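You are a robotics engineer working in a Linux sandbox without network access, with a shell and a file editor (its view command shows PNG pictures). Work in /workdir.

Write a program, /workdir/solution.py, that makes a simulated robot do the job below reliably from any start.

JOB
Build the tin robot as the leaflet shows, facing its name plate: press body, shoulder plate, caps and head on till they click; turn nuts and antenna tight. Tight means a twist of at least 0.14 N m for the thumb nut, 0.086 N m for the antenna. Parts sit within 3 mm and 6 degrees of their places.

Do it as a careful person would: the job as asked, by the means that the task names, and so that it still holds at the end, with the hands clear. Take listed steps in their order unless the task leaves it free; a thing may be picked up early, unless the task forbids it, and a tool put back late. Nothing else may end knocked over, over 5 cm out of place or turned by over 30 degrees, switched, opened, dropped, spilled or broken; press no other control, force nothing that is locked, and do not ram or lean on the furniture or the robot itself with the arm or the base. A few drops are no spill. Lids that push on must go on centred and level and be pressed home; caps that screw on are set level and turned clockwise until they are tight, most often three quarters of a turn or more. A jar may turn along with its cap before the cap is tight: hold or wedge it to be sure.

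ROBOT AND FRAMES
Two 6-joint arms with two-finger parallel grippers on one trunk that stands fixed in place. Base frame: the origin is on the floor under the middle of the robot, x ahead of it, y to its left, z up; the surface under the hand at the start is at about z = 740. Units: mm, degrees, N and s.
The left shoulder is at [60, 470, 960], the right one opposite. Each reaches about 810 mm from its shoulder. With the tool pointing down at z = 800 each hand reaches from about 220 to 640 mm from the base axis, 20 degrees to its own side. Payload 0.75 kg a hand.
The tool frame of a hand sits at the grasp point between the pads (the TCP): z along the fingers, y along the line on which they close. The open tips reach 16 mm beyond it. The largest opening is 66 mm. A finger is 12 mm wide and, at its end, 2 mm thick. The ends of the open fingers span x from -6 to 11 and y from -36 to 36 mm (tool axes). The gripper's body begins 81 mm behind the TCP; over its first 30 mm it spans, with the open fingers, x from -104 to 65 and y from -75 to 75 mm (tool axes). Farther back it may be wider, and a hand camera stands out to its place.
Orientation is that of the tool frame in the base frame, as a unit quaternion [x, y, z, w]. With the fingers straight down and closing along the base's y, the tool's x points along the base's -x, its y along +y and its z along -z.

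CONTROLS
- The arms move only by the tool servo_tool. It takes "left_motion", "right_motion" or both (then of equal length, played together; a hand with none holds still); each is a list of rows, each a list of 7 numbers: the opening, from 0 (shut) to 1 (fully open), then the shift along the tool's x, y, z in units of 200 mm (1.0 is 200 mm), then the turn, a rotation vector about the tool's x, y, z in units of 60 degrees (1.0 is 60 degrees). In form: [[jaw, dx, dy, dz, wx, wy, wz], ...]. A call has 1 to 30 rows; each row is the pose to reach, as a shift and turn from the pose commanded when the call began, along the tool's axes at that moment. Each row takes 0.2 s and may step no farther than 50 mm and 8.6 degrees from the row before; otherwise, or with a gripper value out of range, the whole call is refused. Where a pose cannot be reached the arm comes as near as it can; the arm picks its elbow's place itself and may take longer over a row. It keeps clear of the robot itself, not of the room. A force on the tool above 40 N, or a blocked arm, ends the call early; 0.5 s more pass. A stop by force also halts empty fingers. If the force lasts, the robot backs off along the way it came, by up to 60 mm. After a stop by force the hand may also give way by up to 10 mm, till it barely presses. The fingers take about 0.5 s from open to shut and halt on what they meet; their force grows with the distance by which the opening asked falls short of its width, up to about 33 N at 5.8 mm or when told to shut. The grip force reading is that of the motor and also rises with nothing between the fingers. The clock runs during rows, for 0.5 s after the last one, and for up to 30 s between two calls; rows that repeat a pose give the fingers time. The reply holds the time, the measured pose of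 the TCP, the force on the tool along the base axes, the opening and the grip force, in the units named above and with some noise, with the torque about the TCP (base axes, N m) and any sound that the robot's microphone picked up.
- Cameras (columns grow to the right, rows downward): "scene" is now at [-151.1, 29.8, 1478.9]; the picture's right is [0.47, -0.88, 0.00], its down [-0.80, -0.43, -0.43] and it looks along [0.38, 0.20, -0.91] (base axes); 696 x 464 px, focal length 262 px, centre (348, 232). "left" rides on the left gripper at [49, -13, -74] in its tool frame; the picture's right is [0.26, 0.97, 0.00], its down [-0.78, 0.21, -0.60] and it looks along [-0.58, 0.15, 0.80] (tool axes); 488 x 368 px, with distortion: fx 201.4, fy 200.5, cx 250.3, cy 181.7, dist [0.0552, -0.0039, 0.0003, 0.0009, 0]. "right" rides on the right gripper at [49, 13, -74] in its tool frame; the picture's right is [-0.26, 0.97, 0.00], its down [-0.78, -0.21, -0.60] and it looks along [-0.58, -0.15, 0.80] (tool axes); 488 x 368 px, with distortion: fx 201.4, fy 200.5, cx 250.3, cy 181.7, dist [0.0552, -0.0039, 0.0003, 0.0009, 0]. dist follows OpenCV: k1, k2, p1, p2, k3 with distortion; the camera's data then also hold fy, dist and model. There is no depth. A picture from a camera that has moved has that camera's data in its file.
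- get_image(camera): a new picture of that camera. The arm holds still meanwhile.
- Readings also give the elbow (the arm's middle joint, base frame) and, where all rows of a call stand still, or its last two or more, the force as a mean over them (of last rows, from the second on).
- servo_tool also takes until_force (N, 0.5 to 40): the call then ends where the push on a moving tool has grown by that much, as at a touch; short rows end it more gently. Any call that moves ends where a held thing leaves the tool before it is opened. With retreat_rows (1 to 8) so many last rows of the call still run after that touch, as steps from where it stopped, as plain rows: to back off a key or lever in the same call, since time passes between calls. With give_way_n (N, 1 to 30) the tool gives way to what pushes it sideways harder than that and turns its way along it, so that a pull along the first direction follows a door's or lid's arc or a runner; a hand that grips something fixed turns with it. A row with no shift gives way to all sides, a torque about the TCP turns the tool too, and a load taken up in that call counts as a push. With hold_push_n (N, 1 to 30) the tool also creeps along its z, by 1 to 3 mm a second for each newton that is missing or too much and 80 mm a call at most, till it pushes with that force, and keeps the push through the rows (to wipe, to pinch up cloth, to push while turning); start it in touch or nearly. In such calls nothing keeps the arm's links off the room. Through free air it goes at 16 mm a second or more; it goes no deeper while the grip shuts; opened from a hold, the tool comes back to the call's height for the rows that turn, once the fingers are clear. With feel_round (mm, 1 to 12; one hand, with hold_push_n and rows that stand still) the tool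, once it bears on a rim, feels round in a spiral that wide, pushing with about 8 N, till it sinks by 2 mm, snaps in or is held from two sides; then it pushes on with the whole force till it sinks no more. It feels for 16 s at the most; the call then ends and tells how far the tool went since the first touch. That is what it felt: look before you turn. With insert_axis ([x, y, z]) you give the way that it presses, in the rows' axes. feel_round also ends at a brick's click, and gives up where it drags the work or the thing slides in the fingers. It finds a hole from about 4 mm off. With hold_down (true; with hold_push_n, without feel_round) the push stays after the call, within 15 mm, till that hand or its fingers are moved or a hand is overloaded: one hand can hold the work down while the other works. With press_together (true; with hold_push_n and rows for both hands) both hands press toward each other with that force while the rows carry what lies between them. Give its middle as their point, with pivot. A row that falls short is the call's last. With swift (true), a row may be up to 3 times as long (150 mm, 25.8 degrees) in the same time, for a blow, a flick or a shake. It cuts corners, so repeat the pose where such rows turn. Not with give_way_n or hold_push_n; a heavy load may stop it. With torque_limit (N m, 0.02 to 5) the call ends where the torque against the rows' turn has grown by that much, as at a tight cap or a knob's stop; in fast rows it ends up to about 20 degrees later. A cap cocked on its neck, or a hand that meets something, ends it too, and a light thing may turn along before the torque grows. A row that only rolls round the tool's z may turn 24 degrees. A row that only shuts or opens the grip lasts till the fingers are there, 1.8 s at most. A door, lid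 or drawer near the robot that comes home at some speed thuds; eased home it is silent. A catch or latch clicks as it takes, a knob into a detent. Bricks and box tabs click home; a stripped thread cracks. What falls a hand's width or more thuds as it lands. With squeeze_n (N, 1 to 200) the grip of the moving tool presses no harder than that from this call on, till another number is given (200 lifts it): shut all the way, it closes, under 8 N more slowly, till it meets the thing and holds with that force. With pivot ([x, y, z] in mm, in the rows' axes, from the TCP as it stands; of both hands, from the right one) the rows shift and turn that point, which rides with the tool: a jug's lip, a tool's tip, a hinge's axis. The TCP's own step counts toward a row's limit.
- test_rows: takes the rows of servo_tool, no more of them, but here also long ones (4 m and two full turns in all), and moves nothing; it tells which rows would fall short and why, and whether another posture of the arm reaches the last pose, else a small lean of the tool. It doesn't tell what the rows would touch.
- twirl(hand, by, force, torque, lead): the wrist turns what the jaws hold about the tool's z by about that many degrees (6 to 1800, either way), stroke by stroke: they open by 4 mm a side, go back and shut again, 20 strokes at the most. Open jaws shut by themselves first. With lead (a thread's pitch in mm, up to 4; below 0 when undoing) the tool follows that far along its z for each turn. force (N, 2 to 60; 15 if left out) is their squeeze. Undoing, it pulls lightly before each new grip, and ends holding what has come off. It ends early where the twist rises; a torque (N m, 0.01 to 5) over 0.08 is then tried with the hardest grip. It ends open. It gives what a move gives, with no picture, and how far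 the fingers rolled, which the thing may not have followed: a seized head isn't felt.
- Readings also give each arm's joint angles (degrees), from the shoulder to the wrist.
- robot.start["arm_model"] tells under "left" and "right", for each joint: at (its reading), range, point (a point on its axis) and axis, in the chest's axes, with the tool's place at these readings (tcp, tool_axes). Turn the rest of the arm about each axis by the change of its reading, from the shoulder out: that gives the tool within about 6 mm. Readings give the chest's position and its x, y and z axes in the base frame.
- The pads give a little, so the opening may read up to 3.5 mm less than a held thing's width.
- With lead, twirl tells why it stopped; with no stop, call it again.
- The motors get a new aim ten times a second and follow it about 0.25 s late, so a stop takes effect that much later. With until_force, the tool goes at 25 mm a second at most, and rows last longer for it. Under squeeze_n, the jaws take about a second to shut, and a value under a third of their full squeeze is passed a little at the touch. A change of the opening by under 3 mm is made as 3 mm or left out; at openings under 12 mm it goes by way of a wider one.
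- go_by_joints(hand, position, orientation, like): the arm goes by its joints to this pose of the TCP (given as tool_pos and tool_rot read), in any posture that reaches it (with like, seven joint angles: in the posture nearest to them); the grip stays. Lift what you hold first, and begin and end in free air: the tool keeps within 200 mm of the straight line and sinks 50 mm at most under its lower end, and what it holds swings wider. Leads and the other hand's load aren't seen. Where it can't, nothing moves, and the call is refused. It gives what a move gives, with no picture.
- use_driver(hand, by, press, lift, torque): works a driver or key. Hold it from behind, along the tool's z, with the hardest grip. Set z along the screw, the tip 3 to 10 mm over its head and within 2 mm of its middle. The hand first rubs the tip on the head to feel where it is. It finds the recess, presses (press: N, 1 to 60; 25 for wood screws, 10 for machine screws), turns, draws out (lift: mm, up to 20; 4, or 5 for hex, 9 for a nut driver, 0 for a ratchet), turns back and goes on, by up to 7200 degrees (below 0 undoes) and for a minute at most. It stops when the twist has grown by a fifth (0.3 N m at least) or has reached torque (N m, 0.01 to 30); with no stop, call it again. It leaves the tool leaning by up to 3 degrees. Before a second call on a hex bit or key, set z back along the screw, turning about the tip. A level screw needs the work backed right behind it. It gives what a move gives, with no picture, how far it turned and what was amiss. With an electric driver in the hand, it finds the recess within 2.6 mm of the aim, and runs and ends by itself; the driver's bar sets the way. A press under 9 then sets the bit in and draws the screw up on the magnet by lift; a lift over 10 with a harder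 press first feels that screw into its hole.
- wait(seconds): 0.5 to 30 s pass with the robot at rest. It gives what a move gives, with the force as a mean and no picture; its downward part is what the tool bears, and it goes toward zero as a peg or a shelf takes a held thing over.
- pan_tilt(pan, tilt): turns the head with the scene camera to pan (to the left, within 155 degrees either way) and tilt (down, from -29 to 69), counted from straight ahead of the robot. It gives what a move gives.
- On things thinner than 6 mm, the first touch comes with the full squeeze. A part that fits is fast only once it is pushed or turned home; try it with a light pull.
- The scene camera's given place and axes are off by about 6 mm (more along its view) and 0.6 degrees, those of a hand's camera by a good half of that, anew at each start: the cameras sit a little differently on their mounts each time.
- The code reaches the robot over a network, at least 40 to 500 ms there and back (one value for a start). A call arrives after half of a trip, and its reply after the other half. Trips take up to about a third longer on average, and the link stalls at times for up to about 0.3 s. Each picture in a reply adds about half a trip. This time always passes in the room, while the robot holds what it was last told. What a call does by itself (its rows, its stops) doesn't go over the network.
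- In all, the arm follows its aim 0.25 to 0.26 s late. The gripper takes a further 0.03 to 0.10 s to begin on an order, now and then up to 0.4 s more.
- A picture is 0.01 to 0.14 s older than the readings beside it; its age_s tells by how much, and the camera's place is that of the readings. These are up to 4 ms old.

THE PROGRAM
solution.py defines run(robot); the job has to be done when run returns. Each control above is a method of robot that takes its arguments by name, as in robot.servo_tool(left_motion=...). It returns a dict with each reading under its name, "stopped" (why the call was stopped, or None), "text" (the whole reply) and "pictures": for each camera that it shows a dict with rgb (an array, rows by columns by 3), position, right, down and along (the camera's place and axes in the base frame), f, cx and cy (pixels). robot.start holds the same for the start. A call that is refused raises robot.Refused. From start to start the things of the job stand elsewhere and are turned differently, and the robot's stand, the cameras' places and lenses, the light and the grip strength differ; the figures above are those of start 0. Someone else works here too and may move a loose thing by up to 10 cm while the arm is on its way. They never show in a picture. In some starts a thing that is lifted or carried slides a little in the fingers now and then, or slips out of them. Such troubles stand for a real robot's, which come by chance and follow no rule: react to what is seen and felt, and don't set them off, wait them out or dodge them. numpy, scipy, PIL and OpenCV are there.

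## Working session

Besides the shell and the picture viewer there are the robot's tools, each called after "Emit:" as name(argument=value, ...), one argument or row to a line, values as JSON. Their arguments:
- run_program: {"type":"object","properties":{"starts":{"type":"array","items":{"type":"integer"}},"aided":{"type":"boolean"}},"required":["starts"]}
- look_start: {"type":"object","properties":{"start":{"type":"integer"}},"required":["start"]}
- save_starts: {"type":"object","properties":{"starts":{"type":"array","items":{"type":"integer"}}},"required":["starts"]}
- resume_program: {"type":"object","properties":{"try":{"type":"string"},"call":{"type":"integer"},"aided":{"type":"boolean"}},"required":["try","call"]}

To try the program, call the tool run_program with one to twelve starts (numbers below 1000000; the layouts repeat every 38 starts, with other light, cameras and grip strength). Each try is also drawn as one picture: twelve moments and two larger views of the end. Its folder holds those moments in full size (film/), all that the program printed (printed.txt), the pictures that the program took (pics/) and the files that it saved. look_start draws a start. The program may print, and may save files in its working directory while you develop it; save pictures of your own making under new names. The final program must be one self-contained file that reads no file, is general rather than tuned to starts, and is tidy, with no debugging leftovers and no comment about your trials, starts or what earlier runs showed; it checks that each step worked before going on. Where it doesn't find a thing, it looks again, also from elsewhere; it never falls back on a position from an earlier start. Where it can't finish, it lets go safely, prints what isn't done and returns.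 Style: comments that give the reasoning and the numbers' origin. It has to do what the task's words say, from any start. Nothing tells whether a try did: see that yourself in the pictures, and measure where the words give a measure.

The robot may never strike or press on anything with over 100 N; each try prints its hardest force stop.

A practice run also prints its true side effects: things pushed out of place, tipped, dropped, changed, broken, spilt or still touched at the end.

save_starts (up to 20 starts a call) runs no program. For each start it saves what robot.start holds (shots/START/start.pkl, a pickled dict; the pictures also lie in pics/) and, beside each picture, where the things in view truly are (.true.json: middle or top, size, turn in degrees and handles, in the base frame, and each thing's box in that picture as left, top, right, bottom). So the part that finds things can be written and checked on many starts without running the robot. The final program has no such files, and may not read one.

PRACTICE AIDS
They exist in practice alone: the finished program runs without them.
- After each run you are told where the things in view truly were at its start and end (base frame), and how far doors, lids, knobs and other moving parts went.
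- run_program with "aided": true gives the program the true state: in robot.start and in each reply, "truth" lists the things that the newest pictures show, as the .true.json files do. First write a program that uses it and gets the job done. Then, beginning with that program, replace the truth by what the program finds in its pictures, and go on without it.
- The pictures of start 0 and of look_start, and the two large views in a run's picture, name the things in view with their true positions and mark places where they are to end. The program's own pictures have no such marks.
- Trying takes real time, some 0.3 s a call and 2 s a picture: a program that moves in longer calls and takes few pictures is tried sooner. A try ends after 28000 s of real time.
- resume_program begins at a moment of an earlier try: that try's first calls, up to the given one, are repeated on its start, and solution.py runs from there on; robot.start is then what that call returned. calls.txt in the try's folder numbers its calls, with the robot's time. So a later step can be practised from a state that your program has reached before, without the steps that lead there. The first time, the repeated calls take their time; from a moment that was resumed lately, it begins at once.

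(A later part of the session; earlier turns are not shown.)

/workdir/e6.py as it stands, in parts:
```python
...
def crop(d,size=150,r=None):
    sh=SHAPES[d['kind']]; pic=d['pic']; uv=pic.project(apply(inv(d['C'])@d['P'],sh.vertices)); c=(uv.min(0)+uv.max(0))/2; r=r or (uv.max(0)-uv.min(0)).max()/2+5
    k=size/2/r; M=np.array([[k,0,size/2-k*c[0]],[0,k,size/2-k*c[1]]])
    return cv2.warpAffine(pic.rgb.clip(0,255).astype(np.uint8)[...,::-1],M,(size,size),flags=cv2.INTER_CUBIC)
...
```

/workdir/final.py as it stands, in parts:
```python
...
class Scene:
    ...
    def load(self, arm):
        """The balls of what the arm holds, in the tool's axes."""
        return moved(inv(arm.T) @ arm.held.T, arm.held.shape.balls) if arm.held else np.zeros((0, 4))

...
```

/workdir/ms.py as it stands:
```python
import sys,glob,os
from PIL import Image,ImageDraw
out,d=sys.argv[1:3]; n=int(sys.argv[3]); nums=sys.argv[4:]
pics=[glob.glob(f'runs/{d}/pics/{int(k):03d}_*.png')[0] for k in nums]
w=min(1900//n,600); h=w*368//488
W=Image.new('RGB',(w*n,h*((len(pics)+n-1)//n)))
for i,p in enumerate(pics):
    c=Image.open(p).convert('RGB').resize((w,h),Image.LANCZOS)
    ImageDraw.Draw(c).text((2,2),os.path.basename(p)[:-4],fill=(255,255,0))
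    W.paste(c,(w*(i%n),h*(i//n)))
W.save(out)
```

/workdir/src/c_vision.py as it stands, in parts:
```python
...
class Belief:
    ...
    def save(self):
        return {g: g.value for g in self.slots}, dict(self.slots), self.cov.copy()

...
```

```bash
cd /workdir && sed -n 1,330p src/f_scene.py; ls runs | sed 's/_.*//' | uniq -c | tail -22 | tr '\n' ' '; df -h /workdir | tail -1
```

```text
# ---------------------------------------------------------------------------
# What the program knows of the table, and how the arms move over it.
# ---------------------------------------------------------------------------

def downward(point, yaw=0.0, pitch=0.0):
    """A tool pointing down with its camera behind it as it faces `yaw`; `pitch` swings the fingers ahead."""
    return shift(*point) @ turn(Z, yaw) @ turn(Y, 180 - pitch)


def raised(T, height):
    return shift(0, 0, height) @ T


class Part:
    """A thing on the table, in a hand or in its place; its chain leads from the base frame to it."""

    def __init__(self, kind):
        self.kind, self.shape = kind, SHAPES[kind]
        self.guess, self.links = None, []       # It has no guess while it is missing.
        self.host = None                        # The part or arm that it rides on.
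        self.built = kind == 'stand'
        self.ups = RESTS[kind][:1]              # Which of its directions may be upward.
        self.doubted = False                    # Whether its place rests on one picture alone.
        self.whence = np.zeros(3)               # Where it was before it was lost.
        self.misses = 0                         # How often in a row a hand has gone for it in vain.

    @property
    def chain(self):
        host = self.host
        return ([] if host is None else [host.tool] if isinstance(host, Arm) else host.chain) + self.links

    @property
    def root(self):
        return self.host.root if isinstance(self.host, Part) else self

    @property
    def T(self):
        return follow(self.chain)[0]

    @property
    def centre(self):
        return apply(self.T, self.shape.centre)


class Scene:
    def __init__(self, robot):
        self.robot, self.belief = robot, Belief()
        self.left, self.right = self.arms = [Arm(robot, side, self.belief) for side in ('left', 'right')]
        self.left.other, self.right.other = self.right, self.left
        self.fixtures = [(np.eye(4), DECK)]     # The poses and shapes of what is only in the way.
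        self.table = None                       # The outline of the table's top, as far as it was seen.
        self.kit = [Part(kind) for kind in SHAPES for _ in range(2 if kind in TWINS else 1)]
        for part in self.kit:
            if part.kind in RACKED:
                self.put(part, self.first('rack'), shift(*RACKED[part.kind]), [1, 0.5, 0.5, 2, 1, 1])
        for arm in self.arms:
            self.place_camera(arm)

    @property
    def parts(self):
        """The parts whose places are known."""
        return [part for part in self.kit if part.root.guess]

    def first(self, kind):
        return next(part for part in self.kit if part.kind == kind)

    def put(self, part, host, T, spread, about=None):
        """Gives the part a new guess: T in the frame of its host, which is a part, an arm or None for the table.

        The spread counts along the host's axes, and its turns are about the part's middle or the point `about`."""
        self.forget(part)
        middle = shift(*(apply(T, part.shape.centre) if about is None else about))
        part.guess = self.belief.add(Guess(middle), spread)
        part.host, part.links = host, [part.guess, inv(middle) @ T]
        if host in self.arms:
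            host.held = part

    def lay(self, part, T, slack=3.0, spin=4.0):
        self.put(part, None, T, [slack, slack, 0.15, 0.1, 0.1, spin])
        part.ups = [T[2, :3]]

    def forget(self, part):
        self.belief.drop(part.guess)
        if part.host in self.arms:
            part.host.held = None
        part.guess, part.links, part.host = None, [], None

    def lose(self, part):
        """A part that fell or was struck may lie any way up."""
        part.whence = part.centre if part.guess else part.whence
        self.forget(part)
        part.ups = RESTS[part.kind]

    # Looking.

    def fingers(self, viewer, arm, weight=0.0):
        chain = [Back(viewer.mount)] + ([] if arm is viewer else [Back(viewer.tool), arm.tool])
        return [Sighting(viewer.picture, FINGERS[s], chain + [shift(0, s * arm.opening / 2, 0)], weight) for s in BOTH]

    def place_camera(self, arm):
        """The fingers show where the hand's camera truly sits. Their long edges are easily taken for
        one another, so the fit is begun from all over the mount's scatter, and the best one is kept."""
        start, fingers, fits = self.belief.save(), self.fingers(arm, arm, 1.0), []
        for offset in product((-4, 0, 4), (-4, 0, 4), (-9, -3, 3, 9)):
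            for reaches in ((14, 8, 4), (8, 4, 2)):
                self.belief.restore(start)
                arm.mount.move([*offset, 0, 0, 0])
                self.belief.fit(fingers, reaches)
                offset = arm.mount.away_from(arm.told_mount)[:3]
            fits.append((sum(finger.support for finger in fingers), self.belief.save()))
        self.belief.restore(max(fits, key=lambda fit: fit[0])[1])
        note('camera', arm.side, arm.mount.away_from(arm.told_mount), np.sort([fit[0] / 2 for fit in fits])[::-4])

    def sightings(self, viewer, wanted):
        """The wanted parts as the viewer's last picture should show them, followed by all that may hide them."""
        eye = [Back(viewer.mount), Back(viewer.tool)]
        found = [Sighting(viewer.picture, part.shape, eye + part.chain) for part in wanted]
        found += [Sighting(viewer.picture, part.shape, eye + part.chain, 0.0) for part in self.parts if part not in wanted]
        found += [Sighting(viewer.picture, PALM, eye + [viewer.other.tool], 0.0), Sighting(viewer.picture, DECK, eye, 0.0)]
        return found + self.fingers(viewer, viewer) + self.fingers(viewer, viewer.other)

    def snap(self, viewer, parts, reach):
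        """Shifts the guesses so that the parts cover the right colours, up to `reach` pixels away.

        The clearest thing goes first. The search is widened to three times the doubt: till the two arms have
        seen a thing in common, what the one has found may be 50 pixels off in the other's picture."""
        cov, picture, roots = self.belief.cov, viewer.picture, list(dict.fromkeys(part.root for part in parts))
        while roots:
            options = []
            for root in roots:
                sightings = self.sightings(viewer, [part for part in parts if part.root is root])
                chain = sightings[0].chain + [shift(*sightings[0].shape.centre)]
                T = follow(chain)[0]
                doubt = picture.f[0] * math.sqrt(np.linalg.eigvalsh(self.belief.doubt(chain)[:3, :3])[-1]) / np.linalg.norm(T[:3, 3])
                if doubt > 3 or self.belief.cov is cov:
                    options.append((*best_shift(sightings, int(np.clip(3 * doubt, reach, 60))), root, chain, T))
            if not any(option[1] > 0.08 for option in options):
                break
            offset, merit, root, chain, T = max(options, key=lambda option: option[1])
            note('    snap', root.kind, offset, merit)
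            ray = picture.rays(picture.project(T[:3, 3]) + offset)[0]
            self.belief.pin(chain, pose(ray * np.linalg.norm(T[:3, 3]), T), [1.5, 1.5, 1.5, 99, 99, 99])
            roots.remove(root)
        self.belief.cov = cov

    def fit(self, viewers, parts, reaches=(6, 3, 2), search=0):
        """Fits the parts to the viewers' last pictures. Returns the share of each part's edges that was found.

        A part that isn't found must not bend the calibration, so the fit is then made again without it.
        Of what is built, some 75 % of the edges are found if it is in its place, and 10 % if it has moved."""
        def attempt(chosen):
            if search:
                self.snap(viewers[0], chosen, search)
            sightings = [self.sightings(viewer, chosen) for viewer in viewers]
            self.belief.fit([s for view in sightings for s in view], reaches)
            return sightings

        saved = self.belief.save()
        views = attempt(parts)
        if search and self.belief.jump(saved) > 6:
            # So wide a jump rather means that things on the table are not where they were thought to be.
            note('  jump', self.belief.jump(saved), [part.kind for part in parts])
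            self.belief.restore(saved)
            for root in {part.root for part in parts if part.root.host is None}:
                self.belief.loosen(root.guess, [10, 10, 0, 0, 0, 5])
            saved = self.belief.save()
            views = attempt(parts)
        seen = {part: sum(view[k].seen for view in views) for k, part in enumerate(parts)}
        found = {part: sum(view[k].seen * view[k].support for view in views) / max(seen[part], 8)
                 for k, part in enumerate(parts)}
        for part in parts:
            # The side of a leg that lies mirrors the table, which hides a quarter of its edges.
            found[part] /= 0.75 if part.kind == 'leg' and abs(part.T[2, 2]) < 0.5 else 1
        note_fit(self, viewers, views, parts, found, seen, self.belief.jump(saved))
        self.seen, self.hidden = seen, [part for part in parts if seen[part] < 8]
        built = [(seen[part], found[part]) for part in parts if part.built]
        self.robot_seen = sum(count * share for count, share in built) >= 0.33 * sum(count for count, _ in built)
        # In a wide search, the few edges of a part that is all but hidden could as well be another's.
        good = [part for part in parts if found[part] > FOUND or seen[part] < (0.1 if search else 8)]
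        if len(good) < len(parts):
            self.belief.restore(saved)
            if good:
                attempt(good)
        return found

    def look(self, viewers, parts, **how):
        for viewer in viewers:
            viewer.shoot()
        return self.fit(viewers, parts, **how)

    def aimed(self, arm, point, axes, distance, spot=(0, -0.2)):
        """The tool's pose with these axes that has the point in view just beyond the fingertips."""
        return pose(point - axes[:3, :3] @ apply(arm.mount.value, unit([*spot, 1]) * distance), axes)

    # Keeping clear.

    def obstacles(self, skip=()):
        return [(part.T, part.shape) for part in self.parts
                if part not in skip and not isinstance(part.host, Arm)] + self.fixtures

    def load(self, arm):
        """The balls of what the arm holds, in the tool's axes."""
        return moved(inv(arm.T) @ arm.held.T, arm.held.shape.balls) if arm.held else np.zeros((0, 4))

    def gaps(self, arm, balls, obstacles, others=None):
        """How far each ball is from the table, the obstacles, the arm's own foot and the other arm (up to 30 mm)."""
        P, r = balls[:, :3], balls[:, 3]
        gaps = np.minimum(P[:, 2] - TABLE_Z - r, 30)
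        for T, shape in obstacles:
            gaps = np.minimum(gaps, shape.gaps(apply(inv(T), P), r))
        foot = np.linalg.norm(P[:, :2] - arm.linkage.shoulder[:2], axis=1) - r - 110
        gaps = np.minimum(gaps, np.where(r < Arm.GIRTH, np.maximum(foot, P[:, 2] - r - arm.linkage.shoulder[2] - 50), 30))
        if others is None:
            others = np.r_[arm.other.balls(), moved(arm.other.T, self.load(arm.other))]
        if len(others):
            # The robot refuses moves that bring its arms within some 20 mm of each other.
            gaps = np.minimum(gaps, (cdist(P, others[:, :3]) - others[:, 3]).min(1) - r - 20)
        return gaps

    def free(self, arm, corners, obstacles, margin, ends=(0, -1)):
        """Whether a path of readings keeps the margin clear of everything, or as much as its given ends allow."""
        path = [corners[0]]
        for a, b in zip(corners, corners[1:]):
            path += list(np.linspace(a, b, 2 + int((np.abs(b - a) * [10, 10, 7, 4, 4, 2]).sum() / 14))[1:])
        load, opening = self.load(arm), max(arm.opening, arm.jaw)
        balls = np.array([np.r_[arm.balls(q, opening), moved(arm.tool.at(q)[0], load)] for q in path])
        gaps = self.gaps(arm, balls.reshape(-1, 4), obstacles).reshape(len(path), -1)
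        wanted = np.full(gaps.shape, margin)
        for end in ends:
            away = np.linalg.norm(balls[..., :3] - balls[end, :, :3], axis=2)
            wanted = np.minimum(wanted, gaps[end].min() - 1.5 + 0.12 * away)
        return (gaps >= wanted).all()

    def exits(self, arm, q, height, obstacles, margin):
        """Yields free ways from q up to a height: straight up, toward the shoulder or out to a side."""
        T = arm.tool.at(q)[0]
        inward = heading(arm.linkage.shoulder - T[:3, 3])
        asides = [shift(*(turn(Z, inward + angle)[:3, 0] * length)) for angle, length in (
            (0, 0), (0, 50), (90, 60), (-90, 60), (180, 60), (0, 120), (60, 130), (-60, 130), (0, 220))]
        if arm.held and height > T[2, 3]:
            # What falls may bounce by half its height, so a load only goes up away from the table's edge, if it can.
            options = [shift(*(turn(Z, angle)[:3, 0] * length)) for length in (0, 50, 100, 150) for angle in range(0, 360, 30)]
            asides[:0] = islice((aside for aside in options[11:] if self.beyond_table((aside @ T)[:2, 3]) < (TABLE_Z - height) * 0.6), 8)
        for aside in asides:
            low, top = (arm.posture(aside @ raised(T, max(z - T[2, 3], 0)), q, 1.0) for z in (0, height))
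            for way in ([q, top], [q, low, top]):
                if all(p is not None for p in way) and self.free(arm, way, obstacles, margin, [0]):
                    yield way
                    break

    def route(self, arm, goal):
        """The lowest free path: a part that slips has the least way to fall."""
        obstacles = self.obstacles()
        for margin in (15.0, 7.0):
            if self.free(arm, [arm.q, goal], obstacles, margin):
                return [goal]
            for height in (815, 860, 910, 970, 1040, 1120):
                ups, downs = (list(islice(self.exits(arm, q, height, obstacles, margin), 3)) for q in (arm.q, goal))
                for up, down in product(ups, downs):
                    if self.free(arm, [up[-1], down[-1]], obstacles, margin):
                        return up[1:] + down[::-1]
        return None

    def travel(self, arm, goal, jaw=None):
        """Takes the arm through free air to these readings; the other arm makes way if need be."""
        if goal is None:
            raise Trouble('a place is out of reach of the %s arm' % arm.side)
        # Each call counts from the one before, so the command drifts: by a millimetre in ten calls.
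        if not arm.sure or arm.calls > 10 and not arm.held:
            arm.regain_aim()
        balls = np.r_[arm.balls(goal), moved(arm.tool.at(goal)[0], self.load(arm))]
        crowded = (self.gaps(arm, balls, ()) < np.minimum(self.gaps(arm, balls, (), ()), 5)).any()
        corners = None if crowded and not self.parked(arm.other) else self.route(arm, goal)
        if corners is None and not self.parked(arm.other) and not arm.other.held:
            self.park(arm.other)
            corners = self.route(arm, goal)
        if corners is None:
            raise Trouble('no free way was found for the %s arm' % arm.side)
        aims, last = [], arm.q
        for q in corners:
            if np.abs(q - last).max() > 0.2 or q is goal:
                # The arm follows 0.25 s late; a repeated row keeps it from cutting the corner.
                aims += arm.lead([q], last) * (1 if q is goal else 2)
                last = q
        arm.play(aims, jaw)

    def rest_posture(self, arm):
        """High up and on the arm's own side, with the wrist rolled as it is."""
        inward = -np.sign(arm.linkage.shoulder[1])
        return np.array([arm.linkage.sign * inward * 10, -12, 100, 0, 85, arm.q[5]])

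    def parked(self, arm):
        return np.abs(arm.q - self.rest_posture(arm)).max() < 4

    def park(self, arm):
        if not self.parked(arm):
            goal = self.rest_posture(arm)
            if self.route(arm, goal) is None:
                raise Trouble('the %s arm has no free way out' % arm.side)
            self.travel(arm, goal)

    def watch(self, viewer, point, subjects, worker_postures=()):
        """Brings the viewer's camera to where it sees the most of the subjects from the side, clear of the other arm."""
        worker, obstacles = viewer.other, self.obstacles()
        others = np.concatenate([worker.balls(q) for q in [worker.q, *worker_postures]]
                                + [moved(worker.T, self.load(worker))])
        facing = heading(point - viewer.linkage.shoulder)
        sightings = [s for s in self.sightings(viewer, subjects) if s.chain[1:2] and isinstance(s.chain[1], Back)]
        places = [follow(s.chain[2:])[0] for s in sightings]
        own, options = self.fingers(viewer, viewer), []
        for yaw in facing + np.arange(-75, 76, 15):
            for pitch in (45, 30, 15, 60):
                for distance in (190, 215, 240, 280):
                    T = self.aimed(viewer, point, downward(point, yaw, pitch), distance)
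                    q = viewer.posture(T)
                    if q is None or self.gaps(viewer, viewer.balls(q), obstacles, others).min() < 12:
                        continue
                    for s, place in zip(sightings, places):
                        s.chain = [inv(T @ viewer.mount.value) @ place]
                    lay_out(sightings + own, 5)
                    merit = np.sqrt([s.weights.sum() for s in sightings[:len(subjects)]]).prod() ** (1 / len(subjects))
                    options.append((merit * (1 - np.abs(q - viewer.q).sum() / 3000), q))
                    break
        for _, q in sorted(options, key=lambda option: -option[0])[:4]:
            if self.route(viewer, q) is not None:
                self.travel(viewer, q, Arm.FULL)
                return True
        return False
     12 061      12 062       4 063       4 064       4 065       4 066       8 067       8 068       2 069      12 070       1 071       6 072      10 073       3 074       7 075       1 076      12 077       4 078       4 079       6 080       6 081       8 082 /dev/vda        252G   20G   62G  24% /
```

```bash
cd /workdir && cat xp.py | cut -c1-260; for d in $(ls -d runs/0[67][0-9]_* ); do if grep -q "placed key" $d/out.txt 2>/dev/null; then echo "== $d $(grep -E "placed key|nudged key|key could" $d/out.txt | sed 's/  */ /g; s/.*placed key/P/; s/.*nudged key/N/; s/\[.*//' | tr '\n' ' ')"; fi; done | tail -50
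```

```text
# helpers for experiments
import dev
from dev import *
import pickle as _p
class G: every={}; n=0; t0=time.time(); quiet=False
def note(*a):
    if not G.quiet: open('out.txt','a').write('%d '%G.n+' '.join('%.2f'%x if isinstance(x,float) else str(x) for x in a)+'\n')
def note_joints(arm):
    if G.quiet: return
    import re
    T,ax,pt=arm.linkage.frames(arm.q); M=np.array(eval(re.search(arm.side+r'_ft_torque: (\[.*?\])',arm.text).group(1)))
    tau=np.cross(ax,T[:3,3]-pt)@arm.force/1000+ax@M
    open('joints.txt','a').write(' '.join('%.3f'%x for x in np.r_[G.n,arm.side=='left',arm.sure,arm.q,arm.aim,arm.lean,tau])+'\n')
def note_fit(sc,viewers,views,parts,found,seen,jump):
    if G.quiet: return
    note('    fit',''.join(v.side[0] for v in viewers),' '.join('%s %.2f/%d'%(p.kind,found[p],seen[p]) for p in parts),'jump %.1f'%jump)
    for v,S in zip(viewers,views): cv2.imwrite('ov_%04d%s.jpg'%(G.n,v.side[0]),overlay(S,2,False))
def note_drafts(view,blob,best):
    note('    blob',len(blob),view.ground(blob.mean(0),12)[0][:2].round(),' | '.join('%s %s %d g%d q%.2f l%d'%(d.part.kind,'xyz'[np.abs(d.rest[2,:3]).argmax()]+'+-'[int(d.rest[2,:3].sum()<0)],heading((d.P@inv(d.rest))[:3,0]),d.gain,d.quality,d.lead) for d in s
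def note_error(e):
    if not isinstance(e,Trouble):
        import traceback; note('EXCEPTION',traceback.format_exc())
def note_view(sc,arm,point):
    if not G.quiet: sc.truth=sc.robot.truth; save(sc,'view',point)
def note_stage(sc,tag):
    if G.quiet: return
    sc.truth=sc.robot.truth; save(sc,tag)
    k=tag.split()[-1]
    if sc.truth and tag.startswith('done'):
        for cam in ('left',): 
            note('   truth',[(np.round(to_step(inv(truth_pose(st)[1])@truth_pose(t)[1]),1).tolist()) for st in sc.truth if st['name']=='robot stand' for t in sc.truth if NAME.get(t['name'])==k and t['foot_top_z'][0]>750])
def report(sc):
    seen={}
    def grab(cam):
        sc.robot.get_image(camera=cam)
        for t in sc.robot.truth or []: seen[t['name'],tuple(np.round(t['centre']))]=t
    grab('scene'); st=sc.built('stand')
    for arm,yaw,z in ((sc.left,0,200),(sc.right,0,200)):
        p=st.T[:3,3]+z*Z; f=heading(p-arm.linkage.shoulder)
        for pitch,d in product((45,30,60),(200,240,280)):
            q=arm.posture(sc.aimed(arm,p,downward(p,f+yaw,pitch),d,(0,-.5)))
            if q is not None and sc.gaps(arm,arm.balls(q),sc.obstacles()).min()>15:
                sc.travel(arm,q,66); grab(arm.side); sc.park(arm); break
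    json.dump(list(seen.values()),open('final.json','w'))
for _k in ('note_error','note_stage','note','note_joints','note_fit','note_drafts','note_view'): setattr(dev,_k,globals()[_k])
class Rec:
    "wraps the robot: counts calls and logs"
    def __init__(s,robot,n0=0): s.r=robot; s.start=robot.start; s.Refused=robot.Refused; G.n=n0; s.truth=robot.start.get('truth'); s.log=open('log.txt','a'); s.last=robot.start
    def __getattr__(s,k):
        f=getattr(s.r,k)
        def call(**kw):
            t0=time.time()
            try: r=f(**kw)
            except s.Refused as e:
                note('REFUSED',k,e); raise
            G.n+=1; s.last=r
            if r.get('truth'):
                s.truth=r['truth']
                for t in r['truth']: G.every[t['name'],tuple(np.round(t['centre']))]=t
            t=r['text']; s.log.write('#%d %s %s real %.1f\n%s\n'%(G.n,k,{a:(b if 'motion' not in a else len(b)) for a,b in kw.items()},time.time()-t0,t if k!='get_image' else '')); s.log.flush()
            extra=[l for l in t.split('\n') if l and k!='get_image' and not l.startswith(('time_s','left_','right_','chest','head pan','left joints allow','right joints allow'))]
            if extra: note('  >>',k,' | '.join(extra)[:400])
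            return r
        return call
class _P(_p.Pickler):
    def persistent_id(s,o):
        if isinstance(o,Rec): return 'robot'
        if o is Finder.UNKNOWN: return 'unknown'
        if isinstance(o,Shape):
            for k,v in SHAPES.items():
                if o is v: return 'shape:'+k
        if isinstance(o,Grip):
            for k,v in GRIPS.items():
                if o in v: return 'grip:%s:%d'%(k,v.index(o))
class _U(_p.Unpickler):
    def persistent_load(s,i): return s.robot if i=='robot' else Finder.UNKNOWN if i=='unknown' else SHAPES[i[6:]] if i[0]=='s' else GRIPS[i.split(':')[1]][int(i.split(':')[2])]
def save(obj,tag='',point=None):
    obj.point=point
    for a in obj.arms: a.picture.maps={}
    _P(open('ck_%d.pkl'%G.n,'wb')).dump((G.n,obj)); note('CHECKPOINT',tag,'real %.0f'%(time.time()-G.t0))
def load(path,robot=None):
    u=_U(open('/workdir/runs/'+path,'rb')); u.robot=robot; G.n,obj=u.load()
    new=[Step(*s) for s in STEPS]
    for a,b in zip(getattr(obj,'steps',[]),new):
        a.__dict__.update({k:v for k,v in b.__dict__.items() if k not in('part','spin','done','begun') and (k!='pushes' or k not in a.__dict__)}); a.__dict__.setdefault('begun',False)
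    for a in obj.arms: a.__dict__.setdefault('clicked',False); a.__dict__.setdefault('thudded',False); a.__dict__.setdefault('calls',0); a.__dict__.setdefault('stops',0); a.__dict__.setdefault('failures',0); a.picture.maps={}
    if hasattr(obj.left,'grasp') and not hasattr(obj.left.grasp.grip,'flat'): obj.left.grasp.grip.flat=False; obj.left.grasp.grip.short=0
    for p in obj.kit: p.__dict__.setdefault('ups',RESTS[p.kind][:1]); p.__dict__.setdefault('doubted',False); p.__dict__.setdefault('misses',0); p.__dict__.setdefault('whence',np.zeros(3))
    return obj
def stub(sc,things,extra=()):
    for n,T in [truth_pose(t) for t in things if t['name'] in NAME]+list(extra):
        if n not in('key','panel'): sc.lay(Part(n),T)
def hull(pts): return ConvexHull(np.array(pts,float)).equations
class Aided(Builder):
    def seek(s,arm,part):
        c=[truth_pose(t)[1] for t in s.robot.truth if NAME.get(t['name'])==part.kind]
        note('SEEK',part.kind,len(c))
        if c and part.host is None: s.lay(part,min(c,key=lambda T:np.linalg.norm(T[:3,3]-part.T[:3,3])))
        s.fit([arm],[part],(12,8,4,2),30)
def setup4(robot):
    sc=Aided(robot); R=lambda k,up,x,y,yaw:(k,shift(x,y)@turn(Z,yaw)@resting(SHAPES[k],np.array(up,float)))
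    things=json.load(open('/workdir/shots/4/pics/000_scene.true.json'))['things']
    stub(sc,things,[R('shoulder',Z,328.4,-37.9,65),R('head',Y,364+3,-385-7,-30),R('cap',Z,534,-101,0),R('cap',Z,640,-215,0),R('antenna',Y,594,-110,66),R('rack',Z,635.3,361.8,-84)])
    rack=sc.parts[-1]
    for n,T in [truth_pose(t) for t in things]:
        if n in('key','panel'): sc.put(Part(n),rack,inv(rack.T)@T,[1,.5,.5,2,1,1])
    sc.parts[0].built=True
    sc.fixtures=[(shift(712,156,740),LEAFLET)]; sc.table=hull([(270,-620),(270,790),(980,790),(980,-620)])
    sc.steps=[Step(*s) for s in STEPS]
    return sc
def nearest(sc,step):
    step.part=min((p for p in sc.parts if p.kind==step.kind and not p.built),key=lambda p:np.linalg.norm(p.centre-sc.left.linkage.shoulder))
def do(sc,k):
    step=sc.steps[k]; nearest(sc,step); sc.fetch(step.part,sc.final_grasps(step)); save(sc,'held %d %s'%(k,step.kind))
    v=sc.put_on(step); save(sc,'in %d'%k)
    if step.finish=='screw': sc.screw(step)
    else:
        if step.finish=='press': sc.press(step)
        sc.leave(step,v)
    save(sc,'done %d %s'%(k,step.kind))
def why(sc,arm,part,g,P=None,obs=None):
    P=part.T if P is None else P; T=sc.tool_for(P,g); q=arm.posture(T)
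    if q is None: return 'ik'
    way=[q]+[arm.posture(U,q,2.0) for U in (T@shift(0,0,-20),T@shift(0,0,-sc.BACK),raised(T,30))]
    if any(p is None for p in way): return 'ik2'
    b=np.concatenate([arm.balls(p,g.gape) for p in way[:3]])
    o=['low %.1f self %.1f'%(b[:,2].min()-740,part.shape.gaps(apply(inv(P),b[:,:3]),b[:,3]).min())]
    for p in sc.parts:
        d=p.shape.gaps(apply(inv(p.T),b[:,:3]),b[:,3]).min()
        if d<6 and p is not part: o.append('%s %.1f'%(p.kind,d))
    o.append('fix %.1f'%min(s.gaps(apply(inv(U),b[:,:3]),b[:,3]).min() for U,s in sc.fixtures)); o.append('tab %.1f'%(b[:,2]-b[:,3]-740)[b[:,3]>=5].min())
    return ' '.join(o)
def why_seat(sc,step,g):
    arm=sc.left; out=[]
    for spin in range(0,360,max(REPEAT.get(step.kind,360),90)):
        way=[arm.posture(sc.goal(step,d,spin)@g.H,None,3.) for d in (step.gates[0]+20,step.gates[0],step.gates[0]/2,0)]
        if any(q is None for q in way): out.append('ik'); continue
        b=np.concatenate([arm.balls(q,g.grip.width+6) for q in way])
        out.append(str([(p.kind,round(float(d),1)) for p in sc.parts if p is not step.part for d in [p.shape.gaps(apply(inv(p.T),b[:,:3]),b[:,3]).min()] if d<4]))
    return out
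def dry(sc,verbose=True):
    fin=lambda g:g.grip.final and not g.tilt; moves=0; fails=[]; t0=time.time()
    site=sc.choose_site(); st=sc.built('stand'); cor=sc.corridor(st.T[:2,3],site)
    if np.linalg.norm(site-st.T[:2,3])>=25:
        for p in sc.loose():
            if sc.within(p,cor):
                try: a,g,P=sc.next_move(p,[g for g in grasps(p.kind) if fin(g)],cor); sc.lay(p,P); moves+=1
                except Trouble as e: fails.append('clear '+p.kind)
        sc.lay(st,shift(*(site-st.T[:2,3]))@st.T)
    clear=moves
    for step in sc.steps:
        nearest(sc,step); t=time.time(); f=sc.final_grasps(step); p=step.part
        try:
            for n in range(5):
                a,g,P=sc.next_move(p,f)
                if verbose: print(step.kind,a.side,g.grip.centre,g.spin,g.tilt,p.centre,P is not None and P[:3,3],'%.1f'%(time.time()-t))
                if P is None: break
                sc.lay(p,P); moves+=1
            else: fails.append('loop '+p.kind)
        except Trouble as e:
            fails.append(p.kind)
            if verbose:
                print(e,p.centre,time.time()-t)
                for g in grasps(p.kind):
                    if (g.tilt==0 or p.T[2,2]<.5 and abs(g.tilt) in (40,50)) and g.spin%180==0 and verbose>1: print('    ',g.grip.centre,g.spin,g.tilt,[why(sc,a,p,g) for a in sc.arms],why_seat(sc,step,g) if g.tilt==0 else '')
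        sc.put(p,sc.built(step.host),step.seat,np.ones(6)); p.built=True
    return site,clear,moves,fails,round(time.time()-t0)
def tr(robot,name,sc=None):
    robot.get_image(camera='right'); 
    note('TRUTH',[(t['centre'],t['yaw'],t['tilt'],t['foot_top_z']) for t in robot.truth if name in t['name']])
== runs/060_start2010 P 0.76 -0.97  P 0.71 -0.91  N -0.91  P 0.69 0.41  
== runs/064_start55 P 0.70 -0.07  P 0.71 0.03  N 0.03  P 0.73 -0.19  
== runs/065_start44 P 0.69 -0.87  P 0.75 -0.76  N -0.76  P 0.76 -0.10  
== runs/065_start68 P 0.49 0.14  
== runs/065_start74 P 0.76 0.04  
== runs/065_start83 P 0.61 0.38  
== runs/066_start106 P 0.71 -0.35  P 0.70 -0.34  N -0.34  P 0.71 -0.23  
== runs/066_start52 P 0.68 -0.13  P 0.70 -0.08  N -0.08  P 0.74 -0.02  
== runs/066_start58 P 0.71 -0.44  P 0.69 -0.56  N -0.56  P 0.70 -0.46  
== runs/066_start73 P 0.69 -0.59  P 0.72 -0.48  N -0.48  P 0.75 -0.36  
== runs/067_start38 P 0.74 -0.42  
== runs/067_start39 P 0.76 -0.50  P 0.64 -0.52  N -0.52  P 0.65 -0.10  
== runs/067_start51 P 0.69 -0.45  
== runs/067_start53 P 0.79 -0.40  
== runs/067_start62 P 0.71 -0.62  P 0.75 -0.56  N -0.56  P 0.76 -0.32  
== runs/067_start72 P 0.75 -1.05  P 0.63 -0.99  N -0.99  P 0.69 0.21  
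== runs/068_start3018 P 0.68 -0.13  P 0.00 0.37  
== runs/068_start3514 P 0.68 0.05  P 0.00 0.30  
== runs/068_start57 P 0.67 -0.23  P 0.00 0.23  
== runs/068_start60 P 0.69 -0.09  P 0.00 -0.12  
== runs/068_start61 P 0.68 -0.19  P 0.82 4.89  N 4.89  P 0.72 0.39  
== runs/068_start64 P 0.78 0.00  P 0.78 0.77  
== runs/068_start66 P 0.74 -0.04  P 0.72 0.81  
== runs/070_start118 P 0.74 0.04  P 0.70 0.31  P 0.69 0.38  
== runs/070_start125 P 0.77 0.07  P 0.64 0.25  P 0.69 0.24  
== runs/070_start126 P 0.66 -0.56  
== runs/070_start143 P 0.63 -0.23  P 0.65 0.24  P 0.67 0.23  
== runs/070_start146 P 0.62 0.12  P 0.73 0.73  P 0.71 0.28  
== runs/070_start147 P 0.62 0.10  P 0.74 0.43  P 0.74 0.36  
== runs/070_start151 P 0.75 -0.11  P 0.56 0.14  P 0.61 0.42  
== runs/070_start3010 P 0.76 -0.40  
== runs/070_start5025 P 0.78 -0.01  P 0.69 0.51  P 0.71 0.50  
== runs/073_start152 P 0.78 0.53  P 0.43 1.03  P 0.41 0.84  
== runs/073_start160 P 0.72 0.15  P 0.66 0.11  P 0.65 0.42  
== runs/073_start161 P 0.74 -0.26  P 0.71 -0.12  P 0.72 -0.06  
== runs/073_start162 P 0.74 -0.37  P 0.71 0.74  P 0.70 0.58  
== runs/073_start164 P 0.72 0.06  P 0.67 0.27  P 0.66 0.06  
== runs/073_start171 P 0.70 0.43  P 0.70 0.54  P 0.71 0.23  
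== runs/073_start177 P 0.71 -0.71  P 0.60 -0.38  P 0.61 -0.26  
== runs/073_start181 P 0.64 -0.04  P 0.69 0.26  P 0.68 0.02  
== runs/073_start183 P 0.72 0.00  P 0.71 0.44  P 0.69 0.35  
== runs/073_start189 P 0.61 -0.08  P 0.65 0.13  P 0.70 -0.06  
```

```bash
cd /workdir && python - <<'EOF'
from PIL import Image,ImageDraw
import glob
d='runs/082_start224/pics/'
items=[(517,(245,135)),(624,(355,55)),(634,(355,55)),(702,(420,30)),(745,(250,55)),(750,(250,55)),(760,(250,55)),(789,(280,95)),(799,(280,95)),(842,(280,95)),(856,(280,95)),(885,(280,70)),(894,(280,70)),(927,(290,30)),(932,(290,30)),(973,(310,110)),(990,(280,125)),(1053,(280,125))]
W=Image.new('RGB',(1896,948))
for i,(n,(x,y)) in enumerate(items):
    im=Image.open(glob.glob(d+'%03d_*.png'%n)[0]).convert('RGB').crop((x-55,y-55,x+55,y+55)).resize((316,316),Image.LANCZOS)
    ImageDraw.Draw(im).text((2,2),str(n),fill=(255,255,0))
    W.paste(im,(316*(i%6),316*(i//6)))
W.save('m2.png')
EOF
python ms.py m1.png 082_start224 5 926 931 936 943 949 955 961 970 744 749
```

```text
(no output)
```

View /workdir/m2.png

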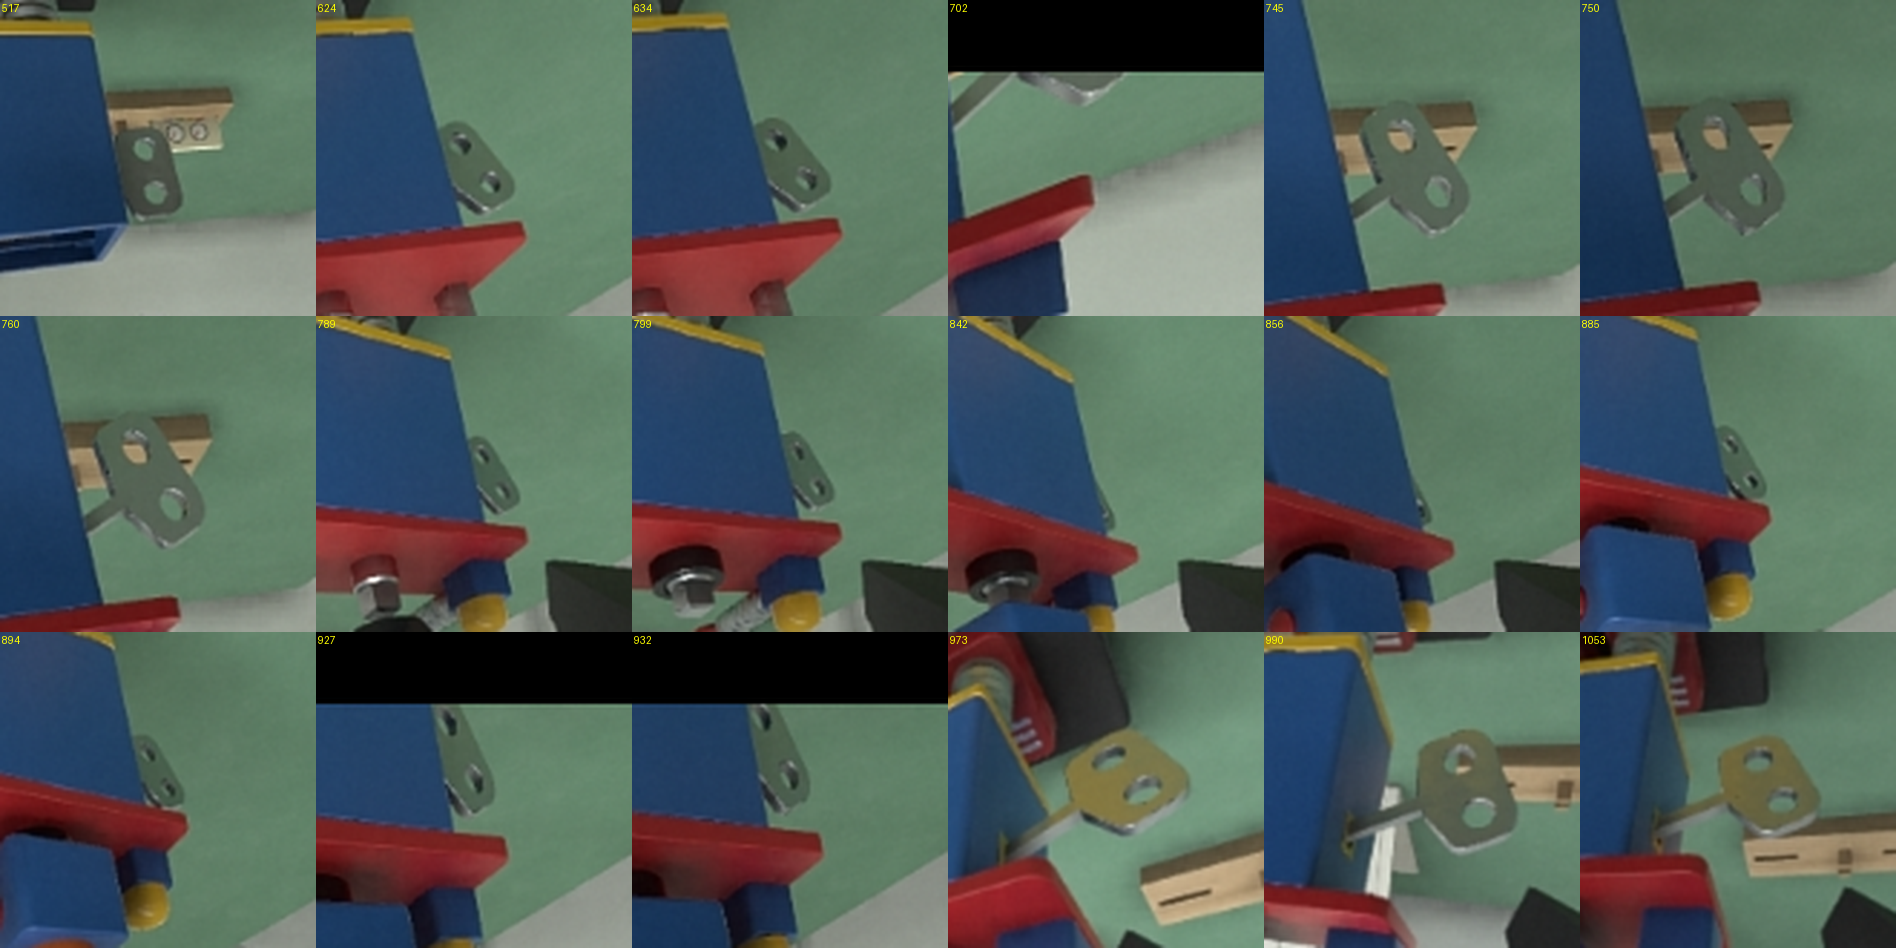

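View /workdir/m1.png

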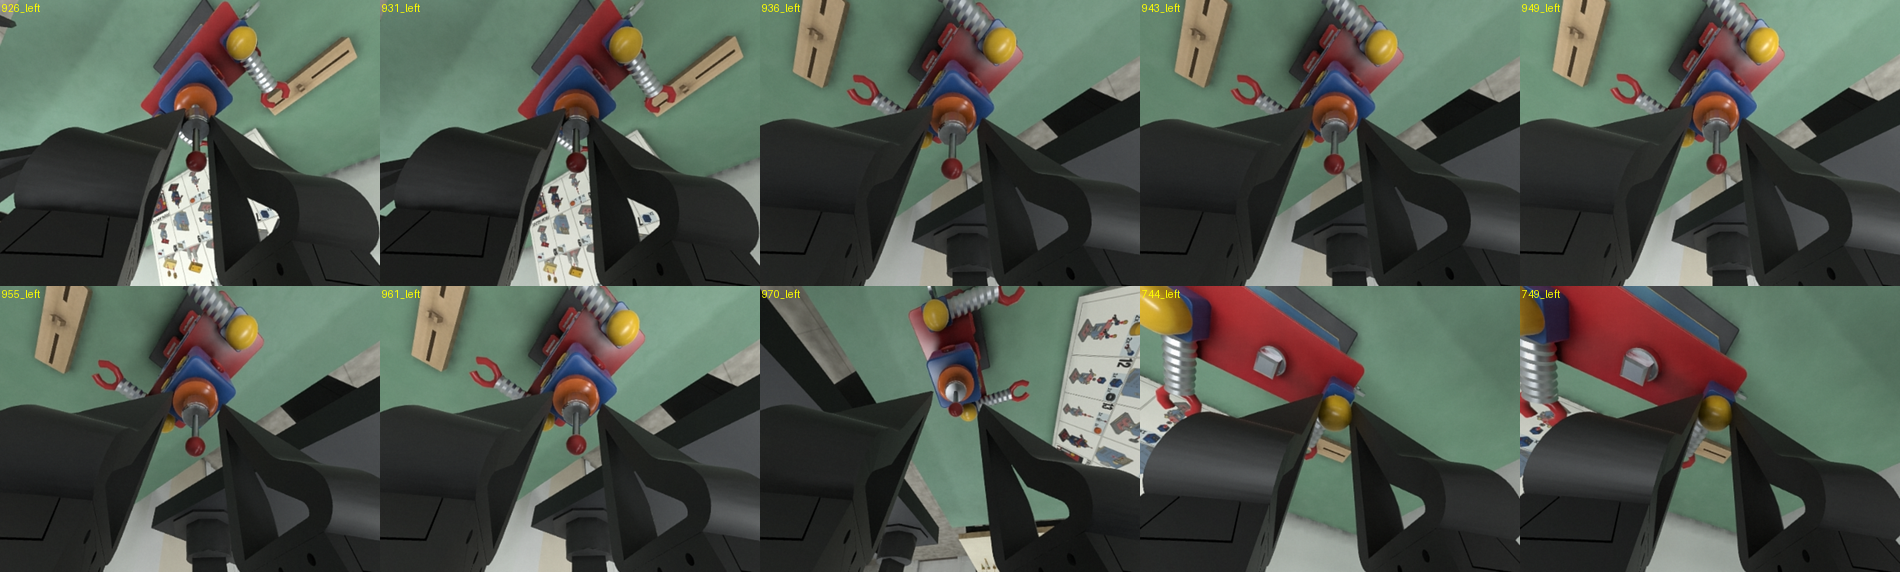

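```bash
cd /workdir && python ms.py m1.png 082_start224 4 512 516 533 536 537 542 543 546 547 577 582 595
```

```text
(no output)
```

View /workdir/m1.png

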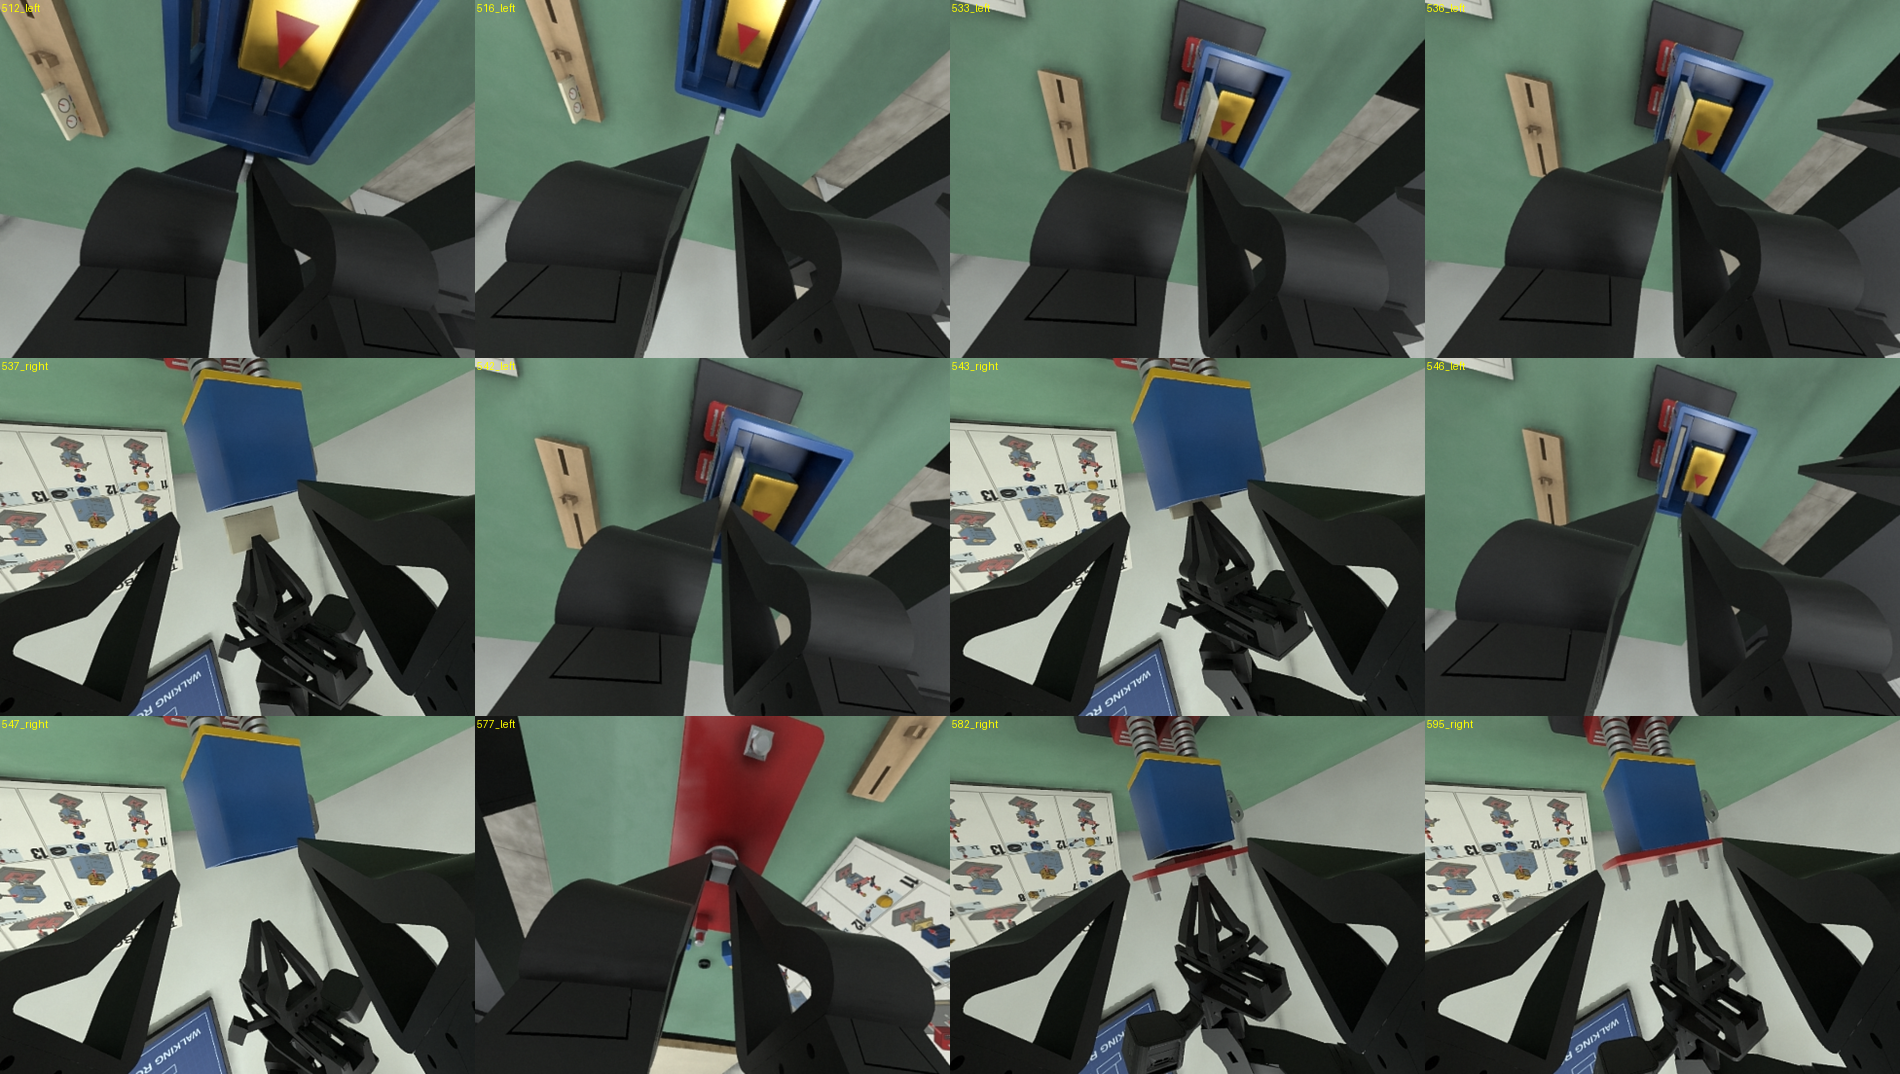

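```bash
cd /workdir && python ms.py m1.png 082_start224 3 550 554 561 563 571 575; python - <<'EOF'
import json
for n in ('546_left','547_right','554_right','561_right','563_right','571_left','575_left','577_left','581_left','582_right'):
    d=json.load(open(f'/workdir/runs/082_start224/pics/{n}.json')); print(n,d['position'],d['along'])
EOF
```

```text
546_left [480.7, 112.4, 1050.5] [-0.2646, 0.4893, -0.831]
547_right [299.2, 34.6, 904.2] [0.8305, 0.5497, 0.0904]
554_right [572.4, -363.5, 898.7] [0.4935, -0.3429, -0.7993]
561_right [572.3, -360.5, 887.0] [0.5009, -0.3366, -0.7974]
563_right [261.0, -16.5, 880.6] [0.4273, 0.4658, -0.7749]
571_left [311.7, 61.2, 901.2] [-0.1185, -0.6053, -0.7871]
575_left [313.5, 60.9, 887.4] [-0.1155, -0.6057, -0.7873]
577_left [417.9, 195.5, 1029.8] [0.2375, -0.5754, -0.7827]
581_left [414.4, 194.8, 1014.0] [0.2306, -0.5864, -0.7764]
582_right [259.7, 14.9, 915.4] [0.8122, 0.5769, 0.0865]
```

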